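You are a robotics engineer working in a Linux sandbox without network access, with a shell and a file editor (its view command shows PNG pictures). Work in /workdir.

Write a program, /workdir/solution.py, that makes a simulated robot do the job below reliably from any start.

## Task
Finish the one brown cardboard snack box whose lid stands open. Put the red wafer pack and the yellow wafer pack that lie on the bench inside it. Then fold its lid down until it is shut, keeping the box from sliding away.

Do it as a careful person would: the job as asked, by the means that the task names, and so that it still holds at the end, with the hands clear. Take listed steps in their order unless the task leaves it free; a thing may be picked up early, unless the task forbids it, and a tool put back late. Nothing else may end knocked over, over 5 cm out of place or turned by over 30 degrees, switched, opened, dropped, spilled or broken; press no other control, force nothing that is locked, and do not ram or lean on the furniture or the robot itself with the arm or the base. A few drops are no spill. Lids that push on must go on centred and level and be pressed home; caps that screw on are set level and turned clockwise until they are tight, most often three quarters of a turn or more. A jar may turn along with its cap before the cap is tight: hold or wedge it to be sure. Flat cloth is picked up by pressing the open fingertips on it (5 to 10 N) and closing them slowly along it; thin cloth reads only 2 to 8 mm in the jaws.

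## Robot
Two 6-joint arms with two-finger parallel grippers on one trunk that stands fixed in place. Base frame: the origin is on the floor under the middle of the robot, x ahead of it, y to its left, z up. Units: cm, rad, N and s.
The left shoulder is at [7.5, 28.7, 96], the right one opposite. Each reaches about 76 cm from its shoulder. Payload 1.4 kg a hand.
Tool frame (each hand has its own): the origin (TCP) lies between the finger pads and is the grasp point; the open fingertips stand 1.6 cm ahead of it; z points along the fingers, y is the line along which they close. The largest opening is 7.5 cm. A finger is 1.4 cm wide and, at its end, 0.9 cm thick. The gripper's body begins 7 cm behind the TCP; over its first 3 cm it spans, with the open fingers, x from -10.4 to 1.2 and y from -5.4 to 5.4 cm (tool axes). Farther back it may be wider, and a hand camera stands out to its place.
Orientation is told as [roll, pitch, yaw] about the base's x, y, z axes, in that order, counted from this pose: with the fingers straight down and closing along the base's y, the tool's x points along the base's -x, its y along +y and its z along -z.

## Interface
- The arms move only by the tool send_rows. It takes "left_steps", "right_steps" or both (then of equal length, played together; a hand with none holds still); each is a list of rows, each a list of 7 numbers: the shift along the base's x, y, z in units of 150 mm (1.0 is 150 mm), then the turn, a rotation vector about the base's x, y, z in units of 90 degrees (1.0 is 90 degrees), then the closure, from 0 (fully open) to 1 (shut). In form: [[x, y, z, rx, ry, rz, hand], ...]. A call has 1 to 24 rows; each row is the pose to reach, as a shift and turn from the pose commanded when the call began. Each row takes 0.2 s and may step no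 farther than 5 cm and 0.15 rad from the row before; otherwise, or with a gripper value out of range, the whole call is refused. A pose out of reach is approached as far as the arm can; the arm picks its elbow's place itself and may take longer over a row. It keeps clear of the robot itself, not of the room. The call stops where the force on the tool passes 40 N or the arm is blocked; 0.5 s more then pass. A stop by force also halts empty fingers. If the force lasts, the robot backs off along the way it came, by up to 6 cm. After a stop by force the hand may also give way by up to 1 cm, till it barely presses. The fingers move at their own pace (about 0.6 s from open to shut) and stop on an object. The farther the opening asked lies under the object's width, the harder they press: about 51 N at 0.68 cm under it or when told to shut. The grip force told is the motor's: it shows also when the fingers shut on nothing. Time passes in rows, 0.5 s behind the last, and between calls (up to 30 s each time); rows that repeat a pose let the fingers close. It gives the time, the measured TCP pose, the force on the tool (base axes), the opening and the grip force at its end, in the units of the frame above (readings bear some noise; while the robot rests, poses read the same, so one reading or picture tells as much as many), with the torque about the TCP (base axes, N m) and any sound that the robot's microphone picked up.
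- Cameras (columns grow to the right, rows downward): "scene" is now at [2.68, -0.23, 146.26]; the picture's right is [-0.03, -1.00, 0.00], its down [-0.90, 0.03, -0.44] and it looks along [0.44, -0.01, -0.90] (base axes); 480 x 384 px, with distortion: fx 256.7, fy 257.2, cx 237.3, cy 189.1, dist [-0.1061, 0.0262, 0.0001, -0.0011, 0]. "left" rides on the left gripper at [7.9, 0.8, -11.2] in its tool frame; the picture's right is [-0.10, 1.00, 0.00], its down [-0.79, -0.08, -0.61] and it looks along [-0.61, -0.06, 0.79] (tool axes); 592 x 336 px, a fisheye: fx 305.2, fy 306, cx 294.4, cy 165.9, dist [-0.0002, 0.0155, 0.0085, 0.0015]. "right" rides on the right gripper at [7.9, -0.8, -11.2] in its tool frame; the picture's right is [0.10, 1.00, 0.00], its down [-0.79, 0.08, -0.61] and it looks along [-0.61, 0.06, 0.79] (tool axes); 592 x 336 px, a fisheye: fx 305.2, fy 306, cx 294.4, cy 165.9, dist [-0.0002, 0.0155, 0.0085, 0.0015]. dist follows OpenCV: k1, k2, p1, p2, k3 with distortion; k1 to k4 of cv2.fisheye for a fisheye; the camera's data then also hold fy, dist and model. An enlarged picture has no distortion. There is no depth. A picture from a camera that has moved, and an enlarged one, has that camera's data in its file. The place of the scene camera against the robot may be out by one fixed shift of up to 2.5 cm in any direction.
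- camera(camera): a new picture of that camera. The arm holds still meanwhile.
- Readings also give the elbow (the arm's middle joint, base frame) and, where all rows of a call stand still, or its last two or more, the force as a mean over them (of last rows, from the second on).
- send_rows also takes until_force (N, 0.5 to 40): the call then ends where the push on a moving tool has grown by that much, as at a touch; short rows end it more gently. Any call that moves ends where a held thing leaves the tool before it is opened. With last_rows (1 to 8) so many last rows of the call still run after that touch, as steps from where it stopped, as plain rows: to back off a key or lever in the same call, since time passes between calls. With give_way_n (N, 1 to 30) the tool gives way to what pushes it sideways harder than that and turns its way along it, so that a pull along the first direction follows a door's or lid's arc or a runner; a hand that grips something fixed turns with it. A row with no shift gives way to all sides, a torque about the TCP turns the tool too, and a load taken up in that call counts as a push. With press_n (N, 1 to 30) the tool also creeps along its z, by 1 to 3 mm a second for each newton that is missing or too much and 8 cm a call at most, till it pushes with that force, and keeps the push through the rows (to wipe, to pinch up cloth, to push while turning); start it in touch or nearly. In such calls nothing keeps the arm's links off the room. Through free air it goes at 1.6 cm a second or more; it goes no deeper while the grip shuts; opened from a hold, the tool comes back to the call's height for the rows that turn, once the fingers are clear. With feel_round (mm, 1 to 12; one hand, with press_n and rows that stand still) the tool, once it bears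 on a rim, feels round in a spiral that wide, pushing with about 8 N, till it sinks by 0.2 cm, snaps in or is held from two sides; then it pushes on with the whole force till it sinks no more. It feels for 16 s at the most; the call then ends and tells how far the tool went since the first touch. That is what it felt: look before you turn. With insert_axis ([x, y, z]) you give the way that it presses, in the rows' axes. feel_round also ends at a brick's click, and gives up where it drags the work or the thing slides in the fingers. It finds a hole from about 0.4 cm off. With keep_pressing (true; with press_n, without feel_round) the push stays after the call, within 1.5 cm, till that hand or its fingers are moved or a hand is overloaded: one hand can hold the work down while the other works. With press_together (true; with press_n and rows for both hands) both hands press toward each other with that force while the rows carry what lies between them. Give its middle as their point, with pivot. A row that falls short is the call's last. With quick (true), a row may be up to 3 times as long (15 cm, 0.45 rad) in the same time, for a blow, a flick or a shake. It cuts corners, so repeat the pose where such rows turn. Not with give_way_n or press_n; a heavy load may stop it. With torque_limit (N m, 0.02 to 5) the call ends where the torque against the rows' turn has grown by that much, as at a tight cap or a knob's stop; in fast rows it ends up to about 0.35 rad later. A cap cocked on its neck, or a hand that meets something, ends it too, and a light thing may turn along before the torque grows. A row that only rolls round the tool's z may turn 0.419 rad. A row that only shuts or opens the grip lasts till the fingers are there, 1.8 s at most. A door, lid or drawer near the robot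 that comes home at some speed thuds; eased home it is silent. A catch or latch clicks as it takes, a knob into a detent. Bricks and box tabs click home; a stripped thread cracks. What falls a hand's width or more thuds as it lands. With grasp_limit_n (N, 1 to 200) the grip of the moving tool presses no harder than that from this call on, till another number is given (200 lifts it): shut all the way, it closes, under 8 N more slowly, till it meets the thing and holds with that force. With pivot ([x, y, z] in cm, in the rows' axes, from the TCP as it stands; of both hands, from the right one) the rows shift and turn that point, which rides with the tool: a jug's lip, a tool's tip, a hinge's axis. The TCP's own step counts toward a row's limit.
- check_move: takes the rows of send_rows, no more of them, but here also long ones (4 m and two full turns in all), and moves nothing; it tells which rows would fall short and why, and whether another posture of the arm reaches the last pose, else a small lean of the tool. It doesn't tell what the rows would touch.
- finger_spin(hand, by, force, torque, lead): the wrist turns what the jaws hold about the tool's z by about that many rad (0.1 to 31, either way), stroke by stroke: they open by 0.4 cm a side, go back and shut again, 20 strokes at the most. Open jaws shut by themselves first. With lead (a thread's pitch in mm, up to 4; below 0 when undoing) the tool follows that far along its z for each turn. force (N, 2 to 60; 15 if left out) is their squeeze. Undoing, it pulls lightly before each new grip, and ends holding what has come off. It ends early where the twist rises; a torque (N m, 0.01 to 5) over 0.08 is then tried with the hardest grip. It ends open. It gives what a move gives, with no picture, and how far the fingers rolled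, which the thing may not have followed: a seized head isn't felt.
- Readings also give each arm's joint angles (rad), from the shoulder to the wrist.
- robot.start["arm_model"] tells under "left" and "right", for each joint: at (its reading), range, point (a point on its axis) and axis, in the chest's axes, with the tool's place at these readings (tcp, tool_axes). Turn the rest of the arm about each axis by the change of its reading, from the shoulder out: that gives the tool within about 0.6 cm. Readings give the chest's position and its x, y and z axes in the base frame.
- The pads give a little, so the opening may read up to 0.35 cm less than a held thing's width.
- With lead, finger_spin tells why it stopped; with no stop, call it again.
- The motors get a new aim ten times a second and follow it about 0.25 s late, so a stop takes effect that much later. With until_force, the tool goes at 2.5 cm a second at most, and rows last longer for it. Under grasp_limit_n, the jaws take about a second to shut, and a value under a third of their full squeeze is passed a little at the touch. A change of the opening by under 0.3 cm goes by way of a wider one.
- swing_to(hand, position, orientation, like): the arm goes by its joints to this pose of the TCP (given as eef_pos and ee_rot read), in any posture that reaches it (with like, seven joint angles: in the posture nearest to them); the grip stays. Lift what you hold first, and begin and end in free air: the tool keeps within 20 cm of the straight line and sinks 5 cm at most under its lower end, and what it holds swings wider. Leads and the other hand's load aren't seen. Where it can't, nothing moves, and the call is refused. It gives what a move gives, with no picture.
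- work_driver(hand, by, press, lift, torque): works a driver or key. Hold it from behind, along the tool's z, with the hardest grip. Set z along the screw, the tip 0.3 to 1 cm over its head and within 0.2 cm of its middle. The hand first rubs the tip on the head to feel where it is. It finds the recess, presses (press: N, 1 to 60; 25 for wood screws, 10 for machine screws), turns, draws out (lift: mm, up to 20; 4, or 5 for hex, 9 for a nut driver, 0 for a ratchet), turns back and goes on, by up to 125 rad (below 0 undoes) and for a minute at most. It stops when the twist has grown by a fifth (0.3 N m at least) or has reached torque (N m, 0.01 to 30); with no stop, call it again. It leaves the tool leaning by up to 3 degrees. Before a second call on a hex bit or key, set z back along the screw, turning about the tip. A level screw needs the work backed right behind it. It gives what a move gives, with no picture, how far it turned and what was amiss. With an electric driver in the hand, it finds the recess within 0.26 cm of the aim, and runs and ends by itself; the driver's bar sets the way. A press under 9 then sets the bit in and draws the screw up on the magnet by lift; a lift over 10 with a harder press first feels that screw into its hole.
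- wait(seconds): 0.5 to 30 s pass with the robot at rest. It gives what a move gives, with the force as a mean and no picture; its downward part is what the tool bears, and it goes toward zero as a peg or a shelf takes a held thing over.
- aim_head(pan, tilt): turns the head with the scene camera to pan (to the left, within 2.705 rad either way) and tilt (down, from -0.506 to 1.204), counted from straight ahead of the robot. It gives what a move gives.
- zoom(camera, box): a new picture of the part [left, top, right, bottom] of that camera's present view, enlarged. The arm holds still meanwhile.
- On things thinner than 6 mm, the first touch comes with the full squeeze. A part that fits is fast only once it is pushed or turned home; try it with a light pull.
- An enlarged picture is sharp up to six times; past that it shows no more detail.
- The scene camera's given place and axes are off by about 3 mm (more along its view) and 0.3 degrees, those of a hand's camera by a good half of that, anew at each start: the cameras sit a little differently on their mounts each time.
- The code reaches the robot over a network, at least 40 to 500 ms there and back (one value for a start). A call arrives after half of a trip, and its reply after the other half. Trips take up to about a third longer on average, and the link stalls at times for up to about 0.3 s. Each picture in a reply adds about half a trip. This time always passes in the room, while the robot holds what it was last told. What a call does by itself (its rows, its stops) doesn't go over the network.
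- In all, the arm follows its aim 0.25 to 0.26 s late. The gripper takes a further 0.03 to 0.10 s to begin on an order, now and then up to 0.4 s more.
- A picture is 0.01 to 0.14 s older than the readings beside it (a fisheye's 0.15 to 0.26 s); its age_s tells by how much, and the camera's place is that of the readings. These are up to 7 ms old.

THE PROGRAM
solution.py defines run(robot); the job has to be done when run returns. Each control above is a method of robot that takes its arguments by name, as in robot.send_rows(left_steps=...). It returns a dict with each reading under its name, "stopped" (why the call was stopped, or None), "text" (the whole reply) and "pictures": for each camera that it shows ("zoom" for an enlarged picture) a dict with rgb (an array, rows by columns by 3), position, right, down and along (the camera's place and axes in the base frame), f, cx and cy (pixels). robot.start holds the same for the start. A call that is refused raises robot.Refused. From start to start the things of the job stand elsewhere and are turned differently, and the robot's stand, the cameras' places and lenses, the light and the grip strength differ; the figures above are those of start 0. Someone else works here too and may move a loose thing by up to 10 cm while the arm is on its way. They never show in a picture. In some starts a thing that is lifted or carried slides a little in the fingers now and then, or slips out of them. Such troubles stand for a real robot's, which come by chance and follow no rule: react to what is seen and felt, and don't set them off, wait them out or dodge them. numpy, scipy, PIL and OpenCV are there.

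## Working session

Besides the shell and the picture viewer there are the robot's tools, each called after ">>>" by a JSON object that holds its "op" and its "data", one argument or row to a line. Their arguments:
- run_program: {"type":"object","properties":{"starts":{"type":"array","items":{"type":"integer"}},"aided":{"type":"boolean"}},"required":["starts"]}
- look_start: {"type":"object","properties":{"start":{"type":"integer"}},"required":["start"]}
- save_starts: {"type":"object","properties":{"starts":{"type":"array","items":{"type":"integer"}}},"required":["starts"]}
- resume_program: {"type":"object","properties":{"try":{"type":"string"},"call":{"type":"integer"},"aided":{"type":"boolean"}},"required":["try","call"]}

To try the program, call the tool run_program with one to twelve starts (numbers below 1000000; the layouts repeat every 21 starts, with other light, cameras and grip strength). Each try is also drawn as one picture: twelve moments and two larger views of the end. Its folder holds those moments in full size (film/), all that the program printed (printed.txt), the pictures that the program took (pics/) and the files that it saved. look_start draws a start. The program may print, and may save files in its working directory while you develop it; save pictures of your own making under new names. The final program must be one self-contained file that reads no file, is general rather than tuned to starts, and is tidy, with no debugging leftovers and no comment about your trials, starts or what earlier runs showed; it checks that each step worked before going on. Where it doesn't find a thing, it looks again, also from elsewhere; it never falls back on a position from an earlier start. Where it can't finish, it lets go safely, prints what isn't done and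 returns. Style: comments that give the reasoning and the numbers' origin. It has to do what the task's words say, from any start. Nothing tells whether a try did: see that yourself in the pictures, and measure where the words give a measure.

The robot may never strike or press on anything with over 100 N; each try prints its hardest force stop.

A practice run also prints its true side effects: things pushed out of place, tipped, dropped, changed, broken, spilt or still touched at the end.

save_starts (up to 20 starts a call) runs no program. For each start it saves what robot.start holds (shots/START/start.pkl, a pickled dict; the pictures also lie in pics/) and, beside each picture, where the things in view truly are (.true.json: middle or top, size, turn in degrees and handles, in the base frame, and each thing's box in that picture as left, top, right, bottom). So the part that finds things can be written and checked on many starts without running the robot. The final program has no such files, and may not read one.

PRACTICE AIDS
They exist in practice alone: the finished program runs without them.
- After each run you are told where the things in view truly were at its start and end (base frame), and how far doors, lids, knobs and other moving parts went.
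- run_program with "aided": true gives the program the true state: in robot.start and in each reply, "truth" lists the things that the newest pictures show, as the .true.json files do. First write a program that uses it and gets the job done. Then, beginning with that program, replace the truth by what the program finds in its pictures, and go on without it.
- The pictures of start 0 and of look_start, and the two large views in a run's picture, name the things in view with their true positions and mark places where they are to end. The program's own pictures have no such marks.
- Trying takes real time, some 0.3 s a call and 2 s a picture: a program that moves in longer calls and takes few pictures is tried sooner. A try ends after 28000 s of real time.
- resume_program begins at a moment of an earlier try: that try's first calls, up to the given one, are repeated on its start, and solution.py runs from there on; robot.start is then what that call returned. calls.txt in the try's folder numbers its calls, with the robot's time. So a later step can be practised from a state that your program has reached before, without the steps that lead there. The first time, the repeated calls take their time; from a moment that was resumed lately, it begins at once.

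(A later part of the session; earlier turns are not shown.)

```bash
cd /workdir; grep -nE "measure_box|lid 1|^ > |^ ! " runs/036_start24/log.txt | cut -c1-190 | sed -n 18,75p; python3 - <<'E'
from PIL import Image
import glob
a=[Image.open(f'runs/036_start24/v{n:03d}.png').convert('RGB') for n in (78,80,82,94,98,101)]
W=420
im=Image.new('RGB',(W*3,W*2))
for i,x in enumerate(a):
    x.thumbnail((W,W)); im.paste(x,((i%3)*W,(i//3)*W))
im.save('/tmp/m.png')
E
```

```text
109:   - measure_box Box(P([57.1 -2.7 71.6] z[0. 0. 1.] y-1) lid 117.4) -> Box(P([57.1 -3.  71.6] z[0. 0. 1.] y-1) lid 170.0)  [1.2s]
112:   - measure_box Box(P([57.1 -3.  71.6] z[0. 0. 1.] y-1) lid 170.0) -> Box(P([57.2 -3.  71.6] z[0. 0. 1.] y-1) lid 170.0)  [1.4s]
118: > stow yellow
141: ! stow the yellow pack lies where no hand can get at it
142: > survey 
144:   - measure_box Box(P([57.2 -3.  71.6] z[0. 0. 1.] y-1) lid 170.0) -> Box(P([57.1 -2.9 71.6] z[0. 0. 1.] y-1) lid 170.0)  [1.2s]
147:   - measure_box Box(P([57.1 -2.9 71.6] z[0. 0. 1.] y-1) lid 170.0) -> Box(P([57.2 -3.  71.6] z[0. 0. 1.] y-1) lid 170.0)  [1.8s]
153: > stow yellow
192: ! stow the yellow pack lies where no hand can get at it
193: > survey 
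195:   - measure_box Box(P([57.2 -3.  71.6] z[0. 0. 1.] y-1) lid 170.0) -> Box(P([57.1 -3.  71.6] z[0. 0. 1.] y-1) lid 170.0)  [1.2s]
198:   - measure_box Box(P([57.1 -3.  71.6] z[0. 0. 1.] y-1) lid 170.0) -> Box(P([57.2 -3.  71.6] z[0. 0. 1.] y-1) lid 170.0)  [1.9s]
204: > stow yellow
227: ! stow the yellow pack lies where no hand can get at it
228: > survey 
230:   - measure_box Box(P([57.2 -3.  71.6] z[0. 0. 1.] y-1) lid 170.0) -> Box(P([57.1 -2.9 71.6] z[0. 0. 1.] y-1) lid 170.0)  [1.7s]
233:   - measure_box Box(P([57.1 -2.9 71.6] z[0. 0. 1.] y-1) lid 170.0) -> Box(P([57.2 -3.  71.6] z[0. 0. 1.] y-1) lid 170.0)  [2.3s]
239: > stow yellow
263:          T pack [58.8, -6.2, 74.9] 88.0 41 box [56.6, -7.6, 74.9] -1.0 pack [56.5, 9.8, 73.0] -6.0 24 lid 163.1 
264:          T pack [58.8, -6.1, 74.9] 88.0 42 box [56.6, -7.5, 74.9] -2.0 pack [56.8, 10.3, 72.8] -2.0 24 lid 162.4 
268: ! stow the box is not where it was
269: > survey 
271:   - measure_box Box(P([57.2 -3.  71.6] z[0. 0. 1.] y-1) lid 170.0) -> None  [1.2s]
274:   - measure_box Box(P([58.8 -6.1 71.8] z[-0.  0.  1.] y31) lid 170.0) -> None  [1.3s]
277:   - measure_box Box(P([57.2  3.2 72.4] z[-0. -0.  1.] y101) lid 117.4) -> None  [1.1s]
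280:   - measure_box Box(P([53.9  2.1 72.6] z[0. 0. 1.] y107) lid 90.0) -> None  [1.1s]
283:   - measure_box Box(P([57.2 -3.  71.6] z[0. 0. 1.] y-1) lid 170.0) -> None  [1.2s]
286:   - measure_box Box(P([55.3  6.8 73.1] z[-0.  0.  1.] y179) lid 170.0) -> None  [1.2s]
289:   - measure_box Box(P([58.3  5.6 67.1] z[ 0. -0.  1.] y111) lid 117.4) -> None  [1.1s]
292:   - measure_box Box(P([54.6  1.8 73.8] z[0. 0. 1.] y102) lid 90.0) -> None  [1.0s]
294:   - measure_box Box(P([57.2 -3.  71.6] z[0. 0. 1.] y-1) lid 170.0) -> None  [1.2s]
297:   - measure_box Box(P([58.9 -5.5 70.7] z[-0. -0.  1.] y28) lid 170.0) -> None  [1.2s]
300:   - measure_box Box(P([58.1  5.5 67.4] z[-0. -0.  1.] y114) lid 117.4) -> None  [1.2s]
303:   - measure_box Box(P([53.8  1.9 74.6] z[0. 0. 1.] y98) lid 90.0) -> None  [1.1s]
305:   - measure_box Box(P([57.2 -3.  71.6] z[0. 0. 1.] y-1) lid 170.0) -> None  [1.2s]
308:   - measure_box Box(P([59.  -6.1 71.7] z[-0.  0.  1.] y33) lid 170.0) -> None  [1.7s]
311:   - measure_box Box(P([55.6  3.9 72.5] z[0. 0. 1.] y110) lid 117.4) -> None  [1.9s]
314:   - measure_box Box(P([55.2  2.  70.6] z[-0. -0.  1.] y108) lid 90.0) -> None  [1.8s]
315: ! survey the box cannot be found
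316: > survey 
318:   - measure_box Box(P([57.2 -3.  71.6] z[0. 0. 1.] y-1) lid 170.0) -> None  [2.1s]
321:   - measure_box Box(P([55.2  6.8 73. ] z[-0.  0.  1.] y179) lid 170.0) -> None  [1.9s]
324:   - measure_box Box(P([56.4  5.6 72.2] z[-0. -0.  1.] y108) lid 117.4) -> None  [2.5s]
327:   - measure_box Box(P([54.4  1.8 74.1] z[0. 0. 1.] y102) lid 90.0) -> None  [2.2s]
329:   - measure_box Box(P([57.2 -3.  71.6] z[0. 0. 1.] y-1) lid 170.0) -> None  [2.1s]
332:   - measure_box Box(P([60.7 -4.8 66.5] z[0. 0. 1.] y19) lid 170.0) -> None  [1.8s]
335:   - measure_box Box(P([58.4  6.2 66.9] z[0. 0. 1.] y106) lid 117.4) -> None  [2.1s]
338:   - measure_box Box(P([51.5  2.9 76.8] z[0. 0. 1.] y115) lid 90.0) -> None  [1.6s]
340:   - measure_box Box(P([57.2 -3.  71.6] z[0. 0. 1.] y-1) lid 170.0) -> None  [1.5s]
343:   - measure_box Box(P([59.4 -6.1 71.3] z[-0.  0.  1.] y33) lid 170.0) -> None  [1.9s]
346:   - measure_box Box(P([59.3  5.2 69.8] z[0. 0. 1.] y116) lid 117.4) -> None  [2.4s]
349:   - measure_box Box(P([55.2  2.  70.6] z[-0. -0.  1.] y108) lid 90.0) -> None  [2.2s]
350: ! survey the box cannot be found
351: > survey 
353:   - measure_box Box(P([57.2 -3.  71.6] z[0. 0. 1.] y-1) lid 170.0) -> None  [2.4s]
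356:   - measure_box Box(P([59.1 -5.3 70.8] z[-0. -0.  1.] y30) lid 170.0) -> None  [1.8s]
359:   - measure_box Box(P([52.7  4.3 77. ] z[-0. -0.  1.] y112) lid 117.4) -> None  [2.3s]
362:   - measure_box Box(P([53.8  2.1 72.8] z[0. 0. 1.] y107) lid 90.0) -> None  [1.5s]
```

View /tmp/m.png

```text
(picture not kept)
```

```bash
cd /workdir; cat src/b_vision.py
```

```text
# ---------------------------------------------------------------------------------- vision

# Where things are sought: the stretch of bench that the arms can work on.
WORK_LOW, WORK_HIGH = np.array([32.0, -54.0]), np.array([78.0, 44.0])
BENCH_GUESS = 72.0       # only starts the search; the box's size in the picture tells the height
GOOD_FIT = 0.47          # share of a model's edges found: right fits reach 0.6, wrong ones 0.4
LIKELY_PACK, CLEAR_PACK, SURE_PACK = 0.6, 0.8, 0.95      # a pack's right fit scores 1.0 in a good view

Shape = namedtuple("Shape", "faces points tangents")
Fit = namedtuple("Fit", "score count pose")


def block_faces(half):
    """The faces at -x, +x, -y, +y, -z and +z, with their corners anticlockwise from outside."""
    return corners(half)[[[0, 1, 3, 2], [4, 6, 7, 5], [0, 4, 5, 1], [2, 3, 7, 6], [0, 2, 6, 4], [1, 5, 7, 3]]]


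def shape_of(faces, lines=(), step=0.5):
    """Faces, and points every so many cm along their edges and along further lines."""
    edges = {tuple(sorted((tuple(face[k - 1]), tuple(face[k])))) for face in faces for k in range(4)}
    points, tangents = [], []
    for a, b in np.array(sorted(edges) + list(lines)):
        count = int(np.linalg.norm(b - a) / step)
        points.append(a + np.outer((np.arange(count) + 0.5) / count, b - a))
        tangents.append(np.tile(unit(b - a), (count, 1)))
    return Shape(faces, np.concatenate(points), np.concatenate(tangents))


def lid_faces(angle):
    """The lid's top, its front flap and its two side flaps."""
    half = np.array([LID_X, LID_LENGTH / 2, FLAP / 2])
    return to_world(lid_frame(angle), block_faces(half)[[0, 1, 2, 5]] - half * [0, 1, 1])


def box_shape(lid):
    tray = block_faces(np.array([BOX_X, BOX_Y, BOX_H / 2]))[:5] + BOX_H / 2 * Z
    return shape_of(np.concatenate([tray, lid_faces(lid)]))


def face_patches(faces, step):
    """The middles of small patches that tile the faces, and their normals times their areas."""
    middles, normals = [], []
    for corner, a, _, b in faces:
        counts = [max(2, round(np.linalg.norm(end - corner) / step)) for end in (a, b)]
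        s, t = grid(*[(np.arange(n) + 0.5) / n for n in counts])
        middles.append(corner + np.outer(s, a - corner) + np.outer(t, b - corner))
        normals.append(np.tile(np.cross(a - corner, b - corner) / len(s), (len(s), 1)))
    return np.concatenate(middles), np.concatenate(normals)


PACK_SHAPE = shape_of(block_faces(PACK), [[(s * PACK[0], STRIPE, PACK[2]) for s in (-1, 1)]], 0.3)
PACK_PATCHES = face_patches(PACK_SHAPE.faces, 0.5)
SHAKES = np.random.default_rng(0).normal(size=(10, 6))
WALL_POINTS = face_patches(box_shape(0).faces[:4], 1.0)[0] * [ROOM_X / BOX_X, ROOM_Y / BOX_Y, 1]


def hidden(eye, points, faces):
    """Which of the points lie behind one of the faces."""
    corner, a, b = faces[:, 0], faces[:, 1] - faces[:, 0], faces[:, 3] - faces[:, 0]
    normals, rays = np.cross(a, b), points - eye
    t = ((corner - eye) * normals).sum(1) / (rays @ normals.T + 1e-9)
    hits = eye + t[..., None] * rays[:, None] - corner
    within = [np.abs((hits * e).sum(-1) / (e * e).sum(-1) - 0.5) < 0.5 for e in (a, b)]
    nearer = (t > 0) & ((1 - t) * np.linalg.norm(rays, axis=1)[:, None] > 0.02)
    return (nearer & within[0] & within[1]).any(1)


def camera_of(picture):
    axes = np.column_stack([picture[name] for name in ("right", "down", "along")])
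    return Pose(np.asarray(picture["position"], float), rot(rotvec(axes)))


class View:
    """An enlarged (so undistorted) picture, taken by a camera with the given pose in the room."""

    def __init__(self, picture, camera):
        self.camera, self.f = camera, picture["f"]
        self.centre = np.array([picture["cx"], picture["cy"]])
        # Logarithms make contrast and colour independent of the light; the 12 tames dark grain.
        logs = np.log(cv2.GaussianBlur(picture["rgb"].astype(np.float32), (0, 0), 0.9) + 12)
        hues = logs[..., :2] - logs[..., 1:]
        grey = hues[np.linalg.norm(hues, axis=2) < 0.15]       # the bench tells the colour cast
        self.redness, self.yellowness = np.moveaxis(hues - (np.median(grey, 0) if len(grey) else 0), 2, 0)
        self.tones = np.dstack([logs.mean(2), 1.5 * self.redness, 1.5 * self.yellowness])
        self.free = np.pad(np.ones(np.subtract(logs.shape[:2], 8), bool), 4)
        self.depth = np.full(self.free.shape, np.inf, np.float32)      # how far each pixel sees

    def project(self, points):
        local = to_local(self.camera, points)
        return self.centre + self.f * local[..., :2] / np.maximum(local[..., 2:], 0.5)

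    def on_level(self, pixel, height):
        ray = self.camera.R @ np.append((pixel - self.centre) / self.f, 1)
        return self.camera.p + ray * (height - self.camera.p[2]) / min(ray[2], -1e-3)

    def index(self, pixels):
        """Rows and columns; pixels outside the picture fall on its border, which is never free."""
        columns, rows = np.moveaxis(np.rint(pixels).astype(int), -1, 0)
        return rows.clip(0, self.free.shape[0] - 1), columns.clip(0, self.free.shape[1] - 1)

    def without(self, solids):
        """The view less what some convex solids, each given by its corners, cover."""
        covered = np.zeros(self.free.shape, np.uint8)
        for solid in solids:
            if to_local(self.camera, solid)[:, 2].max() > 0.5:
                cv2.fillConvexPoly(covered, cv2.convexHull(np.rint(self.project(solid)).astype(np.int32)), 1)
        view = copy.copy(self)
        view.free = self.free & (cv2.dilate(covered, np.ones((7, 7), np.uint8)) == 0)
        return view

    def behind(self, faces):
        """The view with some faces, 3 pixels wider for the doubt in their place, hiding what is beyond."""
        rows, columns = np.indices(self.free.shape)
        rays = np.dstack([(np.dstack([columns, rows]) - self.centre) / self.f, np.ones(rows.shape)])
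        view = copy.copy(self)
        for face in faces:
            local = to_local(self.camera, face)
            normal = np.cross(local[1] - local[0], local[3] - local[0])
            depth = (local[0] @ normal / (rays @ normal + 1e-9)).clip(local[:, 2].min(), local[:, 2].max())
            view.depth = np.where(self.without([face]).free, view.depth, np.minimum(view.depth, depth + 0.5))
        return view

    def shows(self, points):
        index, depth = self.index(self.project(points)), to_local(self.camera, points)[..., 2]
        return self.free[index] & (depth > 2) & (depth < self.depth[index])

    def coloured(self, colour):
        """The limits lie between the (redness, yellowness) measured on the red pack (1.0, -0.3), the
        yellow one (0.2, 1.0), the orange mat (0.5, 0.5) and card (0.12 to 0.25, 0.16 to 0.45).  Print
        and glare pale a pack toward (0, 0); pale pixels count where they join strong ones."""
        r, y = self.redness, self.yellowness
        if colour == "card":
            return self.free & (r > 0.04) & (r < 0.37) & (y > 0.06) & (y < 0.65)
        pale, strong = {"red": ((r > 0.17) & (y < 0.3 * r) & (y < 0.1), r > 0.35),
                        "yellow": ((y > 0.2) & (r > -0.1) & (r < 0.4 * np.minimum(y, 1)), y > 0.5 + r)}[colour]
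        labels = cv2.connectedComponents((self.free & pale).astype(np.uint8), connectivity=4)[1]
        return np.isin(labels, labels[self.free & pale & strong])

    def edge_maps(self):
        """For each of eight directions, how clear an edge across it runs near each pixel."""
        dx, dy = cv2.Sobel(self.tones, -1, 1, 0) / 8, cv2.Sobel(self.tones, -1, 0, 1) / 8
        maps = []
        for c, s in ((np.cos(a), np.sin(a)) for a in np.arange(8) * np.pi / 8):
            slope = np.linalg.norm(dx * c + dy * s, axis=2) - np.linalg.norm(dy * c - dx * s, axis=2)
            strength = edge_strength(slope).astype(np.float32)
            maps.append(cv2.GaussianBlur(cv2.dilate(strength, np.ones((3, 3))), (0, 0), 2.0))
        return np.dstack(maps)

    def edges_in_sight(self, shape, pose):
        """The model's edge points that the picture can show, their pixels and normals there."""
        points = to_world(pose, shape.points)
        pixels = self.project(points)
        along = unit(self.project(points + 0.05 * shape.tangents @ pose.R.T) - pixels + 1e-9)
        seen = self.shows(points) & ~hidden(to_local(pose, self.camera.p), shape.points, shape.faces)
        return points[seen], pixels[seen], (along[:, ::-1] * [-1, 1])[seen]

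    def edge_scores(self, shape, pose, shifts):
        """How well the model's edges lie on edges of the picture after each of some small shifts."""
        points, _, normals = self.edges_in_sight(shape, pose)
        direction = np.rint(np.arctan2(normals[:, 1], normals[:, 0]) * 8 / np.pi).astype(int) % 8
        index = self.index(self.project(points + shifts[:, None]))
        return (self.edge_maps[(*index, direction)] * self.free[index]).sum(1) / max(len(points), 20)

    def nearest_edges(self, pixels, normals, reach):
        """How many pixels along each normal the likeliest edge lies, and its strength."""
        steps = np.arange(-reach - 1.5, reach + 1.6, 0.5)
        spots = (pixels[:, None, None] + steps[:, None, None] * normals[:, None, None]
                 + np.linspace(-3, 3, 5)[:, None] * (normals[:, ::-1] * [1, -1])[:, None, None])
        tones = cv2.remap(self.tones, spots.reshape(len(pixels), -1, 2).astype(np.float32), None,
                          cv2.INTER_LINEAR, borderMode=cv2.BORDER_REPLICATE).reshape(*spots.shape[:3], 3)
        # A true edge has the same slope on five neighbouring normals; grain and print have not.
        slopes = tones[:, 2:] - tones[:, :-2]
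        mean = slopes.mean(2)
        slope = (np.linalg.norm(mean, axis=-1)
                 - 0.5 * np.linalg.norm(slopes - mean[:, :, None], axis=-1).mean(2))
        before, here, after = slope[:, :-2], slope[:, 1:-1], slope[:, 2:]
        strength = edge_strength(here) * ((here >= after) & (here > before))
        offset = steps[2:-2] + np.clip(0.25 * (after - before) / np.maximum(2 * here - after - before, 1e-6),
                                       -0.25, 0.25)
        best = np.arange(len(pixels)), (strength * np.exp(-0.5 * (offset / reach) ** 2)).argmax(1)
        return offset[best], strength[best]


def edge_strength(slope):
    """From 0 to 1; half at 2.5 % a pixel, the faint step between two faces of card."""
    slope = np.maximum(slope, 0)
    return slope / (slope + 0.025)


def fit_edges(view, shape, pose, spread, reaches, expected=None, pivot=None):
    """Move a model until its edges lie on those of the picture, sought ever fewer pixels away.

    spread: how far its shifts and its turns (about the pivot) are thought to stray from expected.
    """
    expected = expected or pose
    pivot = to_local(expected, expected.p if pivot is None else pivot)
    doubt = np.diag(np.asarray(spread, float) ** -2)
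    for reach in reaches:
        points, pixels, normals = view.edges_in_sight(shape, pose)
        if len(points) < 20:
            return Fit(0.0, len(points), pose)
        offsets, strength = view.nearest_edges(pixels, normals, reach)
        centre = to_world(pose, pivot)[0]
        by_shift = np.column_stack([((view.project(points + 0.01 * e) - pixels) * normals).sum(1) / 0.01
                                    for e in (X, Y, Z)])
        rates = np.hstack([by_shift, np.cross(points - centre, by_shift)])
        strayed = np.append(centre - to_world(expected, pivot)[0], rotvec(pose.R @ expected.R.T))
        step = np.zeros(6)
        for _ in range(4):                              # least squares that discount outliers
            weights = (strength / (1 + ((offsets - rates @ step) / (0.35 * reach)) ** 2) / (0.5 * reach)) ** 2
            step = np.linalg.solve((rates.T * weights) @ rates + doubt,
                                   (rates.T * weights) @ offsets - doubt @ strayed)
        R = rot(step[3:]) @ pose.R
        pose = Pose(centre + step[:3] - R @ pivot, R)
    return Fit(np.mean(strength * np.exp(-0.5 * (offsets - rates @ step) ** 2)), len(points), pose)


def best_fit(fits):
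    """A fit to few edge points is discounted: they are easily matched by chance."""
    return max(fits, key=lambda fit: fit.score * fit.count / (fit.count + 30))


def fit_nearby(view, shape, expected, span, spread, pivot=None):
    """Fit a model that may lie up to span cm across the line of sight from where it is expected, and
    half as far along it.  A fit draws in from 1 cm and 0.04 rad off, which spaces the first guesses."""
    ray = expected.p + 5 * Z - view.camera.p
    across = unit(np.cross(ray, view.camera.R[:, 1]))
    steps = np.linspace(-span, span, min(33, 1 + 2 * int(span * view.f / np.linalg.norm(ray) / 3 + 1)))
    a, b = grid(steps, steps)
    shifts = np.outer(a, across) + np.outer(b, np.cross(unit(ray), across))
    twists = [t for t in itertools.product((0, -0.055, 0.055), repeat=3) if np.count_nonzero(t) in (0, 2)]
    guesses = []
    for depth, twist in itertools.product(np.arange(-(span // 3), span // 3 + 1), twists if spread[3] > 0.04 else twists[:1]):
        pose = Pose(expected.p + 2 * depth * unit(ray), rot(twist) @ expected.R)
        scores = view.edge_scores(shape, pose, shifts).reshape(len(steps), -1)
        peaks = np.flatnonzero(scores >= maximum_filter(scores, 5))
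        guesses += [(scores.flat[k], shifted(pose, shifts[k])) for k in peaks]
    guesses.sort(key=lambda guess: -guess[0])
    return best_fit([fit_edges(view, shape, pose, spread, (16, 12, 10, 7, 5, 3, 3, 2, 2), expected, pivot)
                     for _, pose in guesses[:int(2 * span)]])


# How a thing may stray as the head camera sees it: it stands level, and the camera's axes are good
# to 0.3 degrees.  The bench's height is open until the box is found.
BOX_SPREAD = (3, 3, 5, 0.006, 0.006, 0.2)


def work_places(step, bench):
    """Places a step apart on the stretch of bench where things are sought."""
    return np.column_stack(grid(*[np.arange(low, high - step / 2, step) for low, high in zip(WORK_LOW, WORK_HIGH)], [bench]))


def search_box(view, lid, bench):
    """The likeliest pose of a box with its lid at this angle, anywhere on the bench, or None."""
    shape, card = box_shape(lid), view.coloured("card") | view.coloured("red") | view.coloured("yellow")
    skin = face_patches(shape.faces, 3.0)[0]

    def on_card(poses):
        return card[view.index(view.project(to_world(poses, skin)))].mean(-1)

    places = work_places(1, bench)
    places = places[card[view.index(view.project(places + BOX_H / 2 * Z))]]
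    guesses = []
    for R in turn(Z, rad(np.arange(0, 360, 10))):
        # Other card lies about too, so the edges decide among the places that are all on card.
        # Within 8 cm the same edges are in sight.
        fitting = places[on_card(Pose(places, R)) > 0.85]
        for cell in np.unique(fitting // 8, axis=0):
            near = fitting[(fitting // 8 == cell).all(1)]
            scores = view.edge_scores(shape, Pose(near[0], R), near - near[0]) + on_card(Pose(near, R))
            guesses.append((scores.max(), Pose(near[scores.argmax()], R)))
    guesses.sort(key=lambda guess: -guess[0])
    fits = [fit_edges(view, shape, pose, BOX_SPREAD, (6, 4, 3, 2, 2)) for _, pose in guesses[:12]]
    return max(fits, key=lambda fit: fit.score * np.sqrt(fit.count) * on_card(fit.pose) ** 2, default=None)


def measure_lid(view, box):
    """The lid's angle at which the box's edges match best.

    Each edge point counts for an angle if it is found and against it if not.  The more of the box an
    arm hides, the clearer the evidence must be for any angle far from the known one.
    """
    def support(angle):
        _, pixels, normals = view.edges_in_sight(box_shape(angle), box.pose)
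        offsets, strength = view.nearest_edges(pixels, normals, 3) if len(pixels) else np.zeros((2, 0))
        return np.sum(strength * np.exp(-0.5 * (offsets / 1.8) ** 2) - 0.3) - doubt * min(1, 4 * abs(angle - box.lid))

    doubt = 10 + 0.15 * np.sum(~view.shows(to_world(box.pose, box_shape(box.lid).points)))
    rough = max([box.lid, *rad(np.arange(0, 170, 3))], key=support)
    return max(rough + rad(np.arange(-2, 2.1, 0.5)), key=support)


def grown(mask, pixels):
    return cv2.distanceTransform((~mask).astype(np.uint8), cv2.DIST_L2, 3) <= pixels


def filled(mask):
    hull = cv2.convexHull(cv2.findNonZero(mask.astype(np.uint8)))
    return cv2.fillConvexPoly(np.zeros(mask.shape, np.uint8), hull, 1) > 0


def steepness(tones):
    return np.linalg.norm(np.dstack(np.gradient(tones, axis=(0, 1))), axis=2)


def pack_backs(view, cm):
    """Masks of what may be the back of a pack that has fallen on its face.  It is cream (yellowness 0.08,
    between the bench's and the card's) or glares white, and a fifth of it is fine dark print."""
    wiped = cv2.morphologyEx(view.tones[..., 0], cv2.MORPH_CLOSE, np.ones((int(0.5 * cm) | 1,) * 2))
    printed = wiped - view.tones[..., 0] > 0.1
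    cream = (np.abs(cv2.GaussianBlur(view.yellowness, (0, 0), 1.0) - 0.08) < 0.045) | (wiped > np.log(245))
    cream = cream & view.free & (view.redness < 0.15) & (view.yellowness < 0.2)
    cream = cv2.morphologyEx(cream.astype(np.uint8), cv2.MORPH_OPEN, np.ones((int(0.15 * cm) + 2,) * 2))
    labels = cv2.connectedComponents(cream, connectivity=4)[1]
    areas = np.bincount(labels[cream > 0]) / cm**2
    patches = [filled(labels == k) for k in np.flatnonzero((areas > 4) & (areas < 150))]
    return [grown(patch, 2) for patch in patches
            if 0.06 < printed[patch].mean() < 0.5 and not grown(~patch, 0.6 * cm).all()]


def pack_blobs(view, colour, distance, expected=None):
    """Masks, largest first, of the patches of a pack's colour with its white print filled in, and of
    backs with their sides, if those have that colour or the pack is expected there."""
    cm = view.f / distance
    mask = cv2.morphologyEx(view.coloured(colour).astype(np.uint8), cv2.MORPH_OPEN, np.ones((2, 2))) > 0
    labels = cv2.connectedComponents(grown(mask, 0.8 * cm).astype(np.uint8))[1] * mask
    areas = np.bincount(labels.ravel())[1:]
    blobs = [labels == 1 + k for k in np.argsort(-areas)[:6] if areas[k] > 1.5 * cm**2]
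    blobs += [back | mask & grown(back, 2.2 * cm) for back in pack_backs(view, cm)
              if (mask & grown(back, 0.4 * cm)).any() or expected and back[view.index(view.project(expected.p))]]
    return sorted((filled(blob) & view.free for blob in blobs), key=np.sum, reverse=True)


def overlap(view, blob, poses):
    """For poses of a pack: the area that its picture shares with the blob, over that of both.

    The white stripe need not show the colour, nor need a face seen more than 60 degrees off its
    normal, where the wrapper mirrors the room.
    """
    middles, normals = PACK_PATCHES
    points = to_world(poses, middles)
    rays = view.camera.p - points
    facing = (rays * (normals @ np.swapaxes(poses.R, -1, -2))).sum(-1)
    depth = np.maximum(to_local(view.camera, points)[..., 2], 2)
    inside = blob[view.index(view.project(points))]
    pale = (middles[:, 1] < STRIPE) & (normals[:, 2] != 0)
    pale = pale | (facing < 0.5 * np.linalg.norm(rays, axis=-1) * np.linalg.norm(normals, axis=-1))
    areas = np.maximum(facing, 0) * view.f**2 / depth**3 * view.shows(points) * (inside | ~pale)
    shared = np.minimum((areas * inside).sum(-1), blob.sum())
    return shared / (areas.sum(-1) + blob.sum() - shared)


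def match_outline(view, blob, poses_of, rows, steps):
    """The pose that covers the blob best, by a pattern search from the best of some rows of numbers."""
    pattern = np.array(list(itertools.product(*[(0, -step, step) if step else (0,) for step in steps])))
    pattern = pattern[np.count_nonzero(pattern, axis=1) <= 2]
    row, halved = rows[overlap(view, blob, poses_of(rows)).argmax()], 0
    for _ in range(25):
        best = overlap(view, blob, poses_of(row + pattern / 2**halved)).argmax()
        row, halved = row + pattern[best] / 2**halved, halved + (best == 0)
        if halved == 4:
            break
    return take(poses_of(row[None]), 0)


def fit_pack(view, blob, pose, spread):
    """Fit a pack's edges, sought up to 3 mm away.  The score also counts its outline's overlap.

    Seams and print run beside the edges, so a doubtful fit is tried again from poses round it.
    """
    def fit_from(start):
        fit = fit_edges(view, PACK_SHAPE, start, spread, (reach, reach, 0.7 * reach, 4, 3, 2, 2))
        return fit._replace(score=overlap(view, blob, stack([fit.pose]))[0] * (0.5 + 0.75 * fit.score))

    reach = max(6.0, 0.3 * view.f / np.linalg.norm(pose.p - view.camera.p))
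    best = fit_from(pose)
    for step in SHAKES * np.minimum(spread, (0.3, 0.3, 0.3, 0.05, 0.05, 0.05)):
        if 0.65 < best.score < SURE_PACK:
            best = max(best, fit_from(Pose(best.pose.p + step[:3], rot(step[3:]) @ best.pose.R)),
                       key=lambda fit: fit.score)
    return best


def blobs_on_bench(view, colour, bench, expected=None):
    """The patches of a pack's colour that lie where things are sought, each with its place."""
    found = []
    for blob in pack_blobs(view, colour, 1.3 * (view.camera.p[2] - bench), expected):
        middle = view.on_level(np.argwhere(blob).mean(0)[::-1], bench + 1.5)
        if (WORK_LOW < middle[:2]).all() and (middle[:2] < WORK_HIGH).all():
            found.append((blob, middle))
    return found


def resting(rows):
    """Poses of a pack from rows of x, y, the height of its lowest corner, yaw, pitch and roll."""
    R = turn(Z, rows[:, 3]) @ turn(Y, rows[:, 4]) @ turn(X, rows[:, 5])
    return Pose(rows[:, :3] + np.outer(np.abs(R[:, 2]) @ PACK, Z), R)


# How a pack may lie: its pitch and roll in degrees, the doubt in them in rad, and what the score
# pays for the oddness.  Flat and on edge come first, then leaning on something, then on end.
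ATTITUDES = [(0, 0, 0, 0), (0, 90, 0, 0.05), (0, 0, 0.1, 0.05), (0, 45, 0.1, 0.08), (0, -45, 0.1, 0.08),
             (40, 0, 0.1, 0.08), (-40, 0, 0.1, 0.08), (85, 0, 0.1, 0.08)]


def likeliest(fits):
    """The best of some fits, taken only up to the first that is sure; None if even that is poor."""
    best = None
    for fit in fits:
        if fit.score > (best.score if best else LIKELY_PACK):
            best = fit
            if fit.score > SURE_PACK:
                break
    return best


def find_pack(view, colour, box, heights=(0,), rise=0.15, tilt=0.01, known=None):
    """The fit of a pack that rests at one of some heights over the bench, or None.

    rise and tilt: how far it may seem to stray from that, by the doubt in the camera's pose.
    """
    blobs = blobs_on_bench(view, colour, box.pose.p[2], known)
    view = view.behind(to_world(box.pose, box_shape(box.lid).faces[[0, 1, 2, 3, 5, 6, 7, 8]]))
    view.free = view.free & ~view.coloured(COLOURS[colour == COLOURS[0]])     # it may lie under the other

    def attempt(attitude, blob, middle, height, yaws):
        pitch, roll, doubt, oddness = attitude
        rows = np.column_stack(grid(middle[0] + [-2, 0, 2], middle[1] + [-2, 0, 2], [box.pose.p[2] + height],
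                                    yaws, [rad(pitch)], [rad(roll)]))
        pose = match_outline(view, blob, resting, rows, (1, 1, 0, 0.13, 2 * doubt, 2 * doubt))
        fit = fit_pack(view, blob, pose, (1, 1, rise, tilt + doubt, tilt + doubt, 0.1))
        through = -block_distance(Block(fit.pose, PACK), to_world(box.pose, WALL_POINTS)).min()
        return fit._replace(score=fit.score - oddness - 0.4 * max(through - 0.3, 0))    # no wall cuts a pack

    # Each way of lying is tried with the stripe on either side.
    halves = np.split(rad(np.arange(0, 360, 15)), 2)
    unmoved = (fit_pack(view, blob, known, (1, 1, rise, tilt, tilt, 0.1)) for blob, _ in blobs if known)
    sought = (max((attempt(attitude, *blob, height, yaws) for yaws in halves), key=lambda fit: fit.score)
              for attitude in ATTITUDES for blob in blobs for height in heights)
    return likeliest(itertools.chain(unmoved, sought))


def find_held(view, colour, expected):
    """The fit of the pack between the jaws, or None; view and poses are in the tool's frame.

    There a pack can only slide and swing along the jaws' faces, and roll a little about its length.
    Its outline tells little of the swing, so that is tried in small steps.
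    """
    def poses_of(rows):
        return Pose(expected.p + rows[:, :3], turn(Y, rows[:, 3]) @ expected.R @ turn(X, rows[:, 4]))

    def fits(blob):
        spread = (0.5, 0.15, 0.5, 0.08, 0.1, 0.08)
        yield fit_pack(view, blob, expected, spread)
        for swing in sorted(range(-70, 71, 7), key=abs):
            rows = np.column_stack(grid(np.arange(-4, 4.1), [0], np.arange(-2, 3.1), [rad(swing)], [0]))
            fit = fit_pack(view, blob, match_outline(view, blob, poses_of, rows, (0.5, 0, 0.5, 0, 0.08)), spread)
            yield fit._replace(score=fit.score - 0.06)          # in doubt, it has not slid

    blobs = pack_blobs(view, colour, 12.0, expected)
    return likeliest(fits(max(blobs, key=lambda blob: overlap(view, blob, stack([expected]))[0]))) if blobs else None


def hand_solids(tool, width):
    """Convex pieces of the fingers and the palm, which stand in the hand camera's picture."""
    solids = []
    for s in (-1, 1):
        rings = [[(x, s * (width / 2 + t), z) for x in (low, high) for t in (0, thick)]
                 for z, low, high, thick in FINGER]
        solids += [a + b for a, b in zip(rings, rings[1:])]
    solids.append(list(itertools.product((-9.6, 0.9), (-5, 5), (-5.7, -8.5))))
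    return to_world(tool, np.array(solids))


class Surface:
    """The bench top as a view of it shows it.

    spots: places with 8 cm of plain grey all round, which is room for a pack and the fingers.
    """

    def __init__(self, view, box, packs):
        def bare(places, radius):
            disc = np.concatenate([r * ring for r in range(radius + 1)])
            return places[bench[view.index(view.project(places[:, None] + disc))].all(1)]

        slope = steepness(cv2.GaussianBlur(view.tones, (0, 0), 1.0))
        plain = view.free & (slope < 0.02) & (np.hypot(view.redness, view.yellowness) < 0.08)
        labels = cv2.connectedComponents(plain.astype(np.uint8), connectivity=4)[1]
        ring = turn(Z, rad(np.arange(0, 360, 10)))[..., 0]
        # Beside and beyond the box there is surely bench; before it there may be the floor.
        seeds = box.pose.p + np.multiply.outer((13, 22), ring[ring[:, 0] > 0])
        bench = plain & np.isin(labels, labels[view.index(view.project(seeds))])
        places = work_places(1.25, box.pose.p[2])
        self.spots = bare(places, 8)[::3]
        known = np.vstack([bare(places, 1), box.pose.p + BOX_Y * ring, *(pack.p for pack in packs)])
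        self.edges = ConvexHull(known[:, :2]).equations

    def inside(self, points):
        """How far points lie within the outline of all the bench that was seen."""
        return -(points[..., :2] @ self.edges[:, :2].T + self.edges[:, 2]).max(-1)
```

```bash
cd /workdir; cat src/a_geometry.py
```

```text
"""Put the red and the yellow wafer pack into the open snack box and fold its lid shut.

The head camera finds the things on the bench.  Its place is uncertain by 2.5 cm and the hands
lie some degrees off their readings, so each hand measures a thing again with its own camera
just before it works on it.  Both fit the edges of a model of the box or pack to the picture.
The bench lies near the end of the arms' reach, so hand poses are searched for, with a model of
the arm and the hand, rather than fixed.  Units: cm, rad, N.
"""
import copy
import functools
import itertools
import re
from collections import Counter, namedtuple

import cv2
import numpy as np
from scipy.ndimage import maximum_filter
from scipy.sparse.csgraph import dijkstra
from scipy.spatial import ConvexHull
from scipy.spatial.transform import Rotation

# ------------------------------------------------------------------------------- geometry

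X, Y, Z = np.eye(3)
DOWN = np.diag([-1.0, 1.0, -1.0])        # the tool's axes at roll = pitch = yaw = 0
SIDE = {"left": 1.0, "right": -1.0}
OTHER = {"left": "right", "right": "left"}
rad = np.radians

# A place and the matrix whose columns are the axes there; both may be stacks of many.
Pose = namedtuple("Pose", "p R")


def unit(v):
    return v / np.linalg.norm(v, axis=-1, keepdims=True)


def rot(vector):
    return Rotation.from_rotvec(vector).as_matrix()


def turn(axis, angles):
    """Turns about a unit axis by an array of angles, by Rodrigues' formula."""
    cross, angles = np.cross(np.eye(3), axis), np.asarray(angles)[..., None, None]
    return np.eye(3) + np.sin(angles) * cross + (1 - np.cos(angles)) * (cross @ cross)


def rotvec(R):
    return Rotation.from_matrix(R).as_rotvec()


def apply(R, v):
    return (R @ np.asarray(v, float)[..., None])[..., 0]


def compose(a, b):
    """The pose b, which is told in the frame a, in the frame that a is told in."""
    return Pose(a.p + apply(a.R, b.p), a.R @ b.R)


def invert(a):
    back = np.swapaxes(a.R, -1, -2)
    return Pose(-apply(back, a.p), back)


def shifted(pose, by):
    return Pose(pose.p + by, pose.R)


def take(poses, index):
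    return Pose(poses.p[index], poses.R[index])


def stack(poses):
    return Pose(np.array([a.p for a in poses]), np.array([a.R for a in poses]))


def to_world(pose, points):
    """Points (n, 3) of a frame in the world; of a stack of N frames, (N, n, 3)."""
    return points @ np.swapaxes(pose.R, -1, -2) + pose.p[..., None, :]


def to_local(pose, points):
    return (points - pose.p) @ pose.R


def yaw_of(R):
    return np.arctan2(R[1, 0], R[0, 0])


def grid(*values):
    """All combinations of the values, as one flat array for each."""
    return [a.ravel() for a in np.meshgrid(*values, indexing="ij")]


# ------------------------------------------------------------------------------ the things

# The box's frame: origin under the middle of its floor, x along the hinge, y toward the hinge.
# Its measures come from fitting this model to enlarged pictures of it.
BOX_X, BOX_Y, BOX_H = 6.87, 5.8, 6.42    # half length, half width and height, outside
ROOM_X, ROOM_Y = 6.45, 5.5               # half length and half width, inside
FLOOR = 0.1                              # thickness of the card
HINGE = np.array([0.0, 5.87, 6.59])
LID_X, LID_LENGTH, FLAP = 7.02, 11.72, 2.97
LID_OPEN = rad(117.4)                    # where the open lid rests by its own weight
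COLOURS = ("red", "yellow")
PACK = np.array([4.6, 2.0, 1.0])         # half sizes of a wafer pack
STRIPE = -1.1                            # where its label turns white, across its width

Box = namedtuple("Box", "pose lid")
Block = namedtuple("Block", "pose half")


def lid_frame(angle):
    """In the box's frame: x along the hinge, -y toward the lid's free edge, z out of its top."""
    return Pose(HINGE, turn(X, -angle))


def corners(half):
    return np.array(list(itertools.product((-1, 1), repeat=3))) * half


def lying(pack):
    """A pack as a block with its x along the pack's length and its z most nearly upward."""
    up = 1 + np.abs(pack.R[2, 1:]).argmax()
    x, z = pack.R[:, 0], pack.R[:, up] * np.sign(pack.R[2, up])
    return Block(Pose(pack.p, np.column_stack([x, np.cross(z, x), z])), PACK[[0, 3 - up, up]])


def outside(*excess):
    """Signed distance to a block from how far a point exceeds its half size along each axis."""
    return (np.sqrt(sum(np.maximum(e, 0) ** 2 for e in excess))
            + np.minimum(np.maximum.reduce(excess), 0))


def block_distance(block, points):
    return outside(*np.moveaxis(np.abs(to_local(block.pose, points)) - block.half, -1, 0))


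def wall_distance(box, points):
    x, y, z = np.moveaxis(np.abs(to_local(box.pose, points)), -1, 0)
    ring = np.maximum(outside(x - BOX_X, y - BOX_Y), np.minimum(ROOM_X - x, ROOM_Y - y))
    return outside(ring, z - BOX_H)


def lid_distance(box, points):
    x, y, z = np.moveaxis(to_local(compose(box.pose, lid_frame(box.lid)), points), -1, 0)
    solid = outside(np.abs(x) - LID_X, np.abs(y + LID_LENGTH / 2) - LID_LENGTH / 2,
                    np.abs(z + FLAP / 2) - FLAP / 2)
    hollow = np.minimum.reduce([LID_X - np.abs(x), y + LID_LENGTH, -z]) - 2 * FLOOR
    return np.maximum(solid, hollow)


# ------------------------------------------------------------------------------- the robot

# Link lengths and joint ranges, from robot.start["arm_model"] (both arms are built alike).
BASE = np.array([6.0, 30.0, 96.0])       # on the left arm's first axis, at shoulder height
SHOULDER, UPPER_ARM, FOREARM = 2.0, 26.4, np.array([24.5, 6.0])
WRIST_LINK = 7.4
WRIST = np.array([-4.4, 0.0, -16.63])    # where the last two axes meet, in the tool's frame
LOWEST = np.array([-2.583, -1.536, 0.035, -1.536, 0.035, -2.059])
HIGHEST = np.array([3.019, 2.059, 3.054, 1.536, 3.107, 2.059])
FULL_OPENING = 7.5
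TIP = np.array([0.0, 0.0, 1.6])
CAMERA = np.array([7.9, 0.0, -11.2])     # near enough for aiming it; pictures tell their own pose

# A finger is a triangular wedge.  Rows, measured in side views of the hand: z, least x, greatest
# x, thickness.
FINGER = np.array([[-6.8, -9.6, 0.7, 2.3], [-5.9, -9.6, 0.7, 2.3], [-4.6, -7.8, 0.7, 2.3],
                   [-3.4, -5.8, 0.7, 1.9], [-1.75, -3.7, 0.7, 1.35], [0.2, -1.9, 0.65, 0.85],
                   [1.6, -0.5, 0.6, 0.5]])
# Balls (x, y, z, radius) that cover the rest of the hand, from the same views.
PALM = np.array(
    [(x, y, -8.0, 1.5) for x in np.linspace(-8.9, -0.3, 6) for y in np.linspace(-3.8, 3.8, 5)]
    + [(-4.4, 0, -11, 3.3), (-4.4, 0, -14, 3.3), (-8.3, 0, -10, 1.8)]      # motor
    + [(x, 0, -12.7, 1.0) for x in np.arange(0.5, 7, 1.2)]                 # camera's stalk
    + [(8.5, 0, -12, 2.2)])                                                # camera


@functools.lru_cache(64)
def finger_points(width, step=0.8):
    """Points about a step apart on the outer faces and along the edges of both fingers."""
    points = []
    for z in np.arange(FINGER[-1, 0], FINGER[0, 0], -step):
        low, high, thick = (np.interp(z, FINGER[:, 0], FINGER[:, k]) for k in (1, 2, 3))
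        points += [(x, width / 2 + thick, z) for x in np.linspace(low, high, 2 + int((high - low) / step))]
        points += [(x, width / 2 + t, z) for x in (low, high) for t in np.arange(0, thick - step / 4, step)]
    points = np.array(points)
    return np.concatenate([points, points * [1, -1, 1]])


def joints_for(side, pose):
    """Joint angles for tool poses (elbow up), and the cm that the arm could stretch farther.

    A pose that is too far is drawn in till the elbow keeps 0.2 rad: straighter, the arm wobbles.
    """
    wrist = pose.p + apply(pose.R, WRIST) - BASE * [1, SIDE[side], 1]
    heading = np.arctan2(wrist[..., 1], wrist[..., 0])
    R = turn(Z, -heading) @ pose.R                     # the arm now lies in the x-z plane
    pitch = np.arctan2(-R[..., 0, 2], -R[..., 2, 2])
    lean = np.arcsin(np.clip(R[..., 1, 2], -1, 1))
    rest = turn(X, -lean) @ turn(Y, -pitch) @ R @ DOWN
    roll = np.arctan2(rest[..., 1, 0], rest[..., 0, 0])
    out = np.hypot(wrist[..., 0], wrist[..., 1]) - SHOULDER + WRIST_LINK * np.sin(pitch)
    up = wrist[..., 2] + WRIST_LINK * np.cos(pitch)
    span, fore = np.hypot(out, up), np.hypot(*FOREARM)
    bend = np.arccos(np.clip((span**2 - UPPER_ARM**2 - fore**2) / (2 * UPPER_ARM * fore), -1, np.cos(0.2)))
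    shoulder = np.arctan2(out, up) - np.arctan2(fore * np.sin(bend), UPPER_ARM + fore * np.cos(bend))
    elbow = bend + np.arctan2(FOREARM[1], FOREARM[0])
    s = SIDE[side]
    q = np.stack([-s * heading, shoulder, elbow, pitch - shoulder - elbow + np.pi,
                  np.pi / 2 + s * lean, s * roll], -1)
    return q, UPPER_ARM + fore - span


def arm_at(side, q):
    """For joint angles: the tool's pose, and balls (centres, radii) that cover the arm."""
    s = SIDE[side]
    q = np.moveaxis(q, -1, 0)
    R = turn(Z, -s * q[0])
    shoulder = BASE * [1, s, 1] + apply(R, SHOULDER * X)
    R = R @ turn(Y, q[1])
    elbow = shoulder + apply(R, UPPER_ARM * Z)
    R = R @ turn(Y, q[2] - np.pi / 2)
    knuckle = elbow + apply(R, [FOREARM[0], 0, FOREARM[1]])
    R = R @ turn(Y, q[3] - np.pi / 2)
    wrist, outward = knuckle - apply(R, WRIST_LINK * Z), R[..., 0]
    R = R @ turn(X, s * (q[4] - np.pi / 2)) @ turn(Z, s * q[5]) @ DOWN
    # The wrist's second motor, 3.8 cm in radius, stands 9.7 cm out along its axis.
    balls = [wrist, wrist + 5 * outward, wrist + 7.5 * outward, (wrist + knuckle) / 2 + 2 * outward]
    balls += [knuckle + t * (elbow - knuckle) for t in np.linspace(0, 1, 6)]
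    return Pose(wrist - apply(R, WRIST), R), np.stack(balls, -2), np.full(len(balls), 4.3)
```

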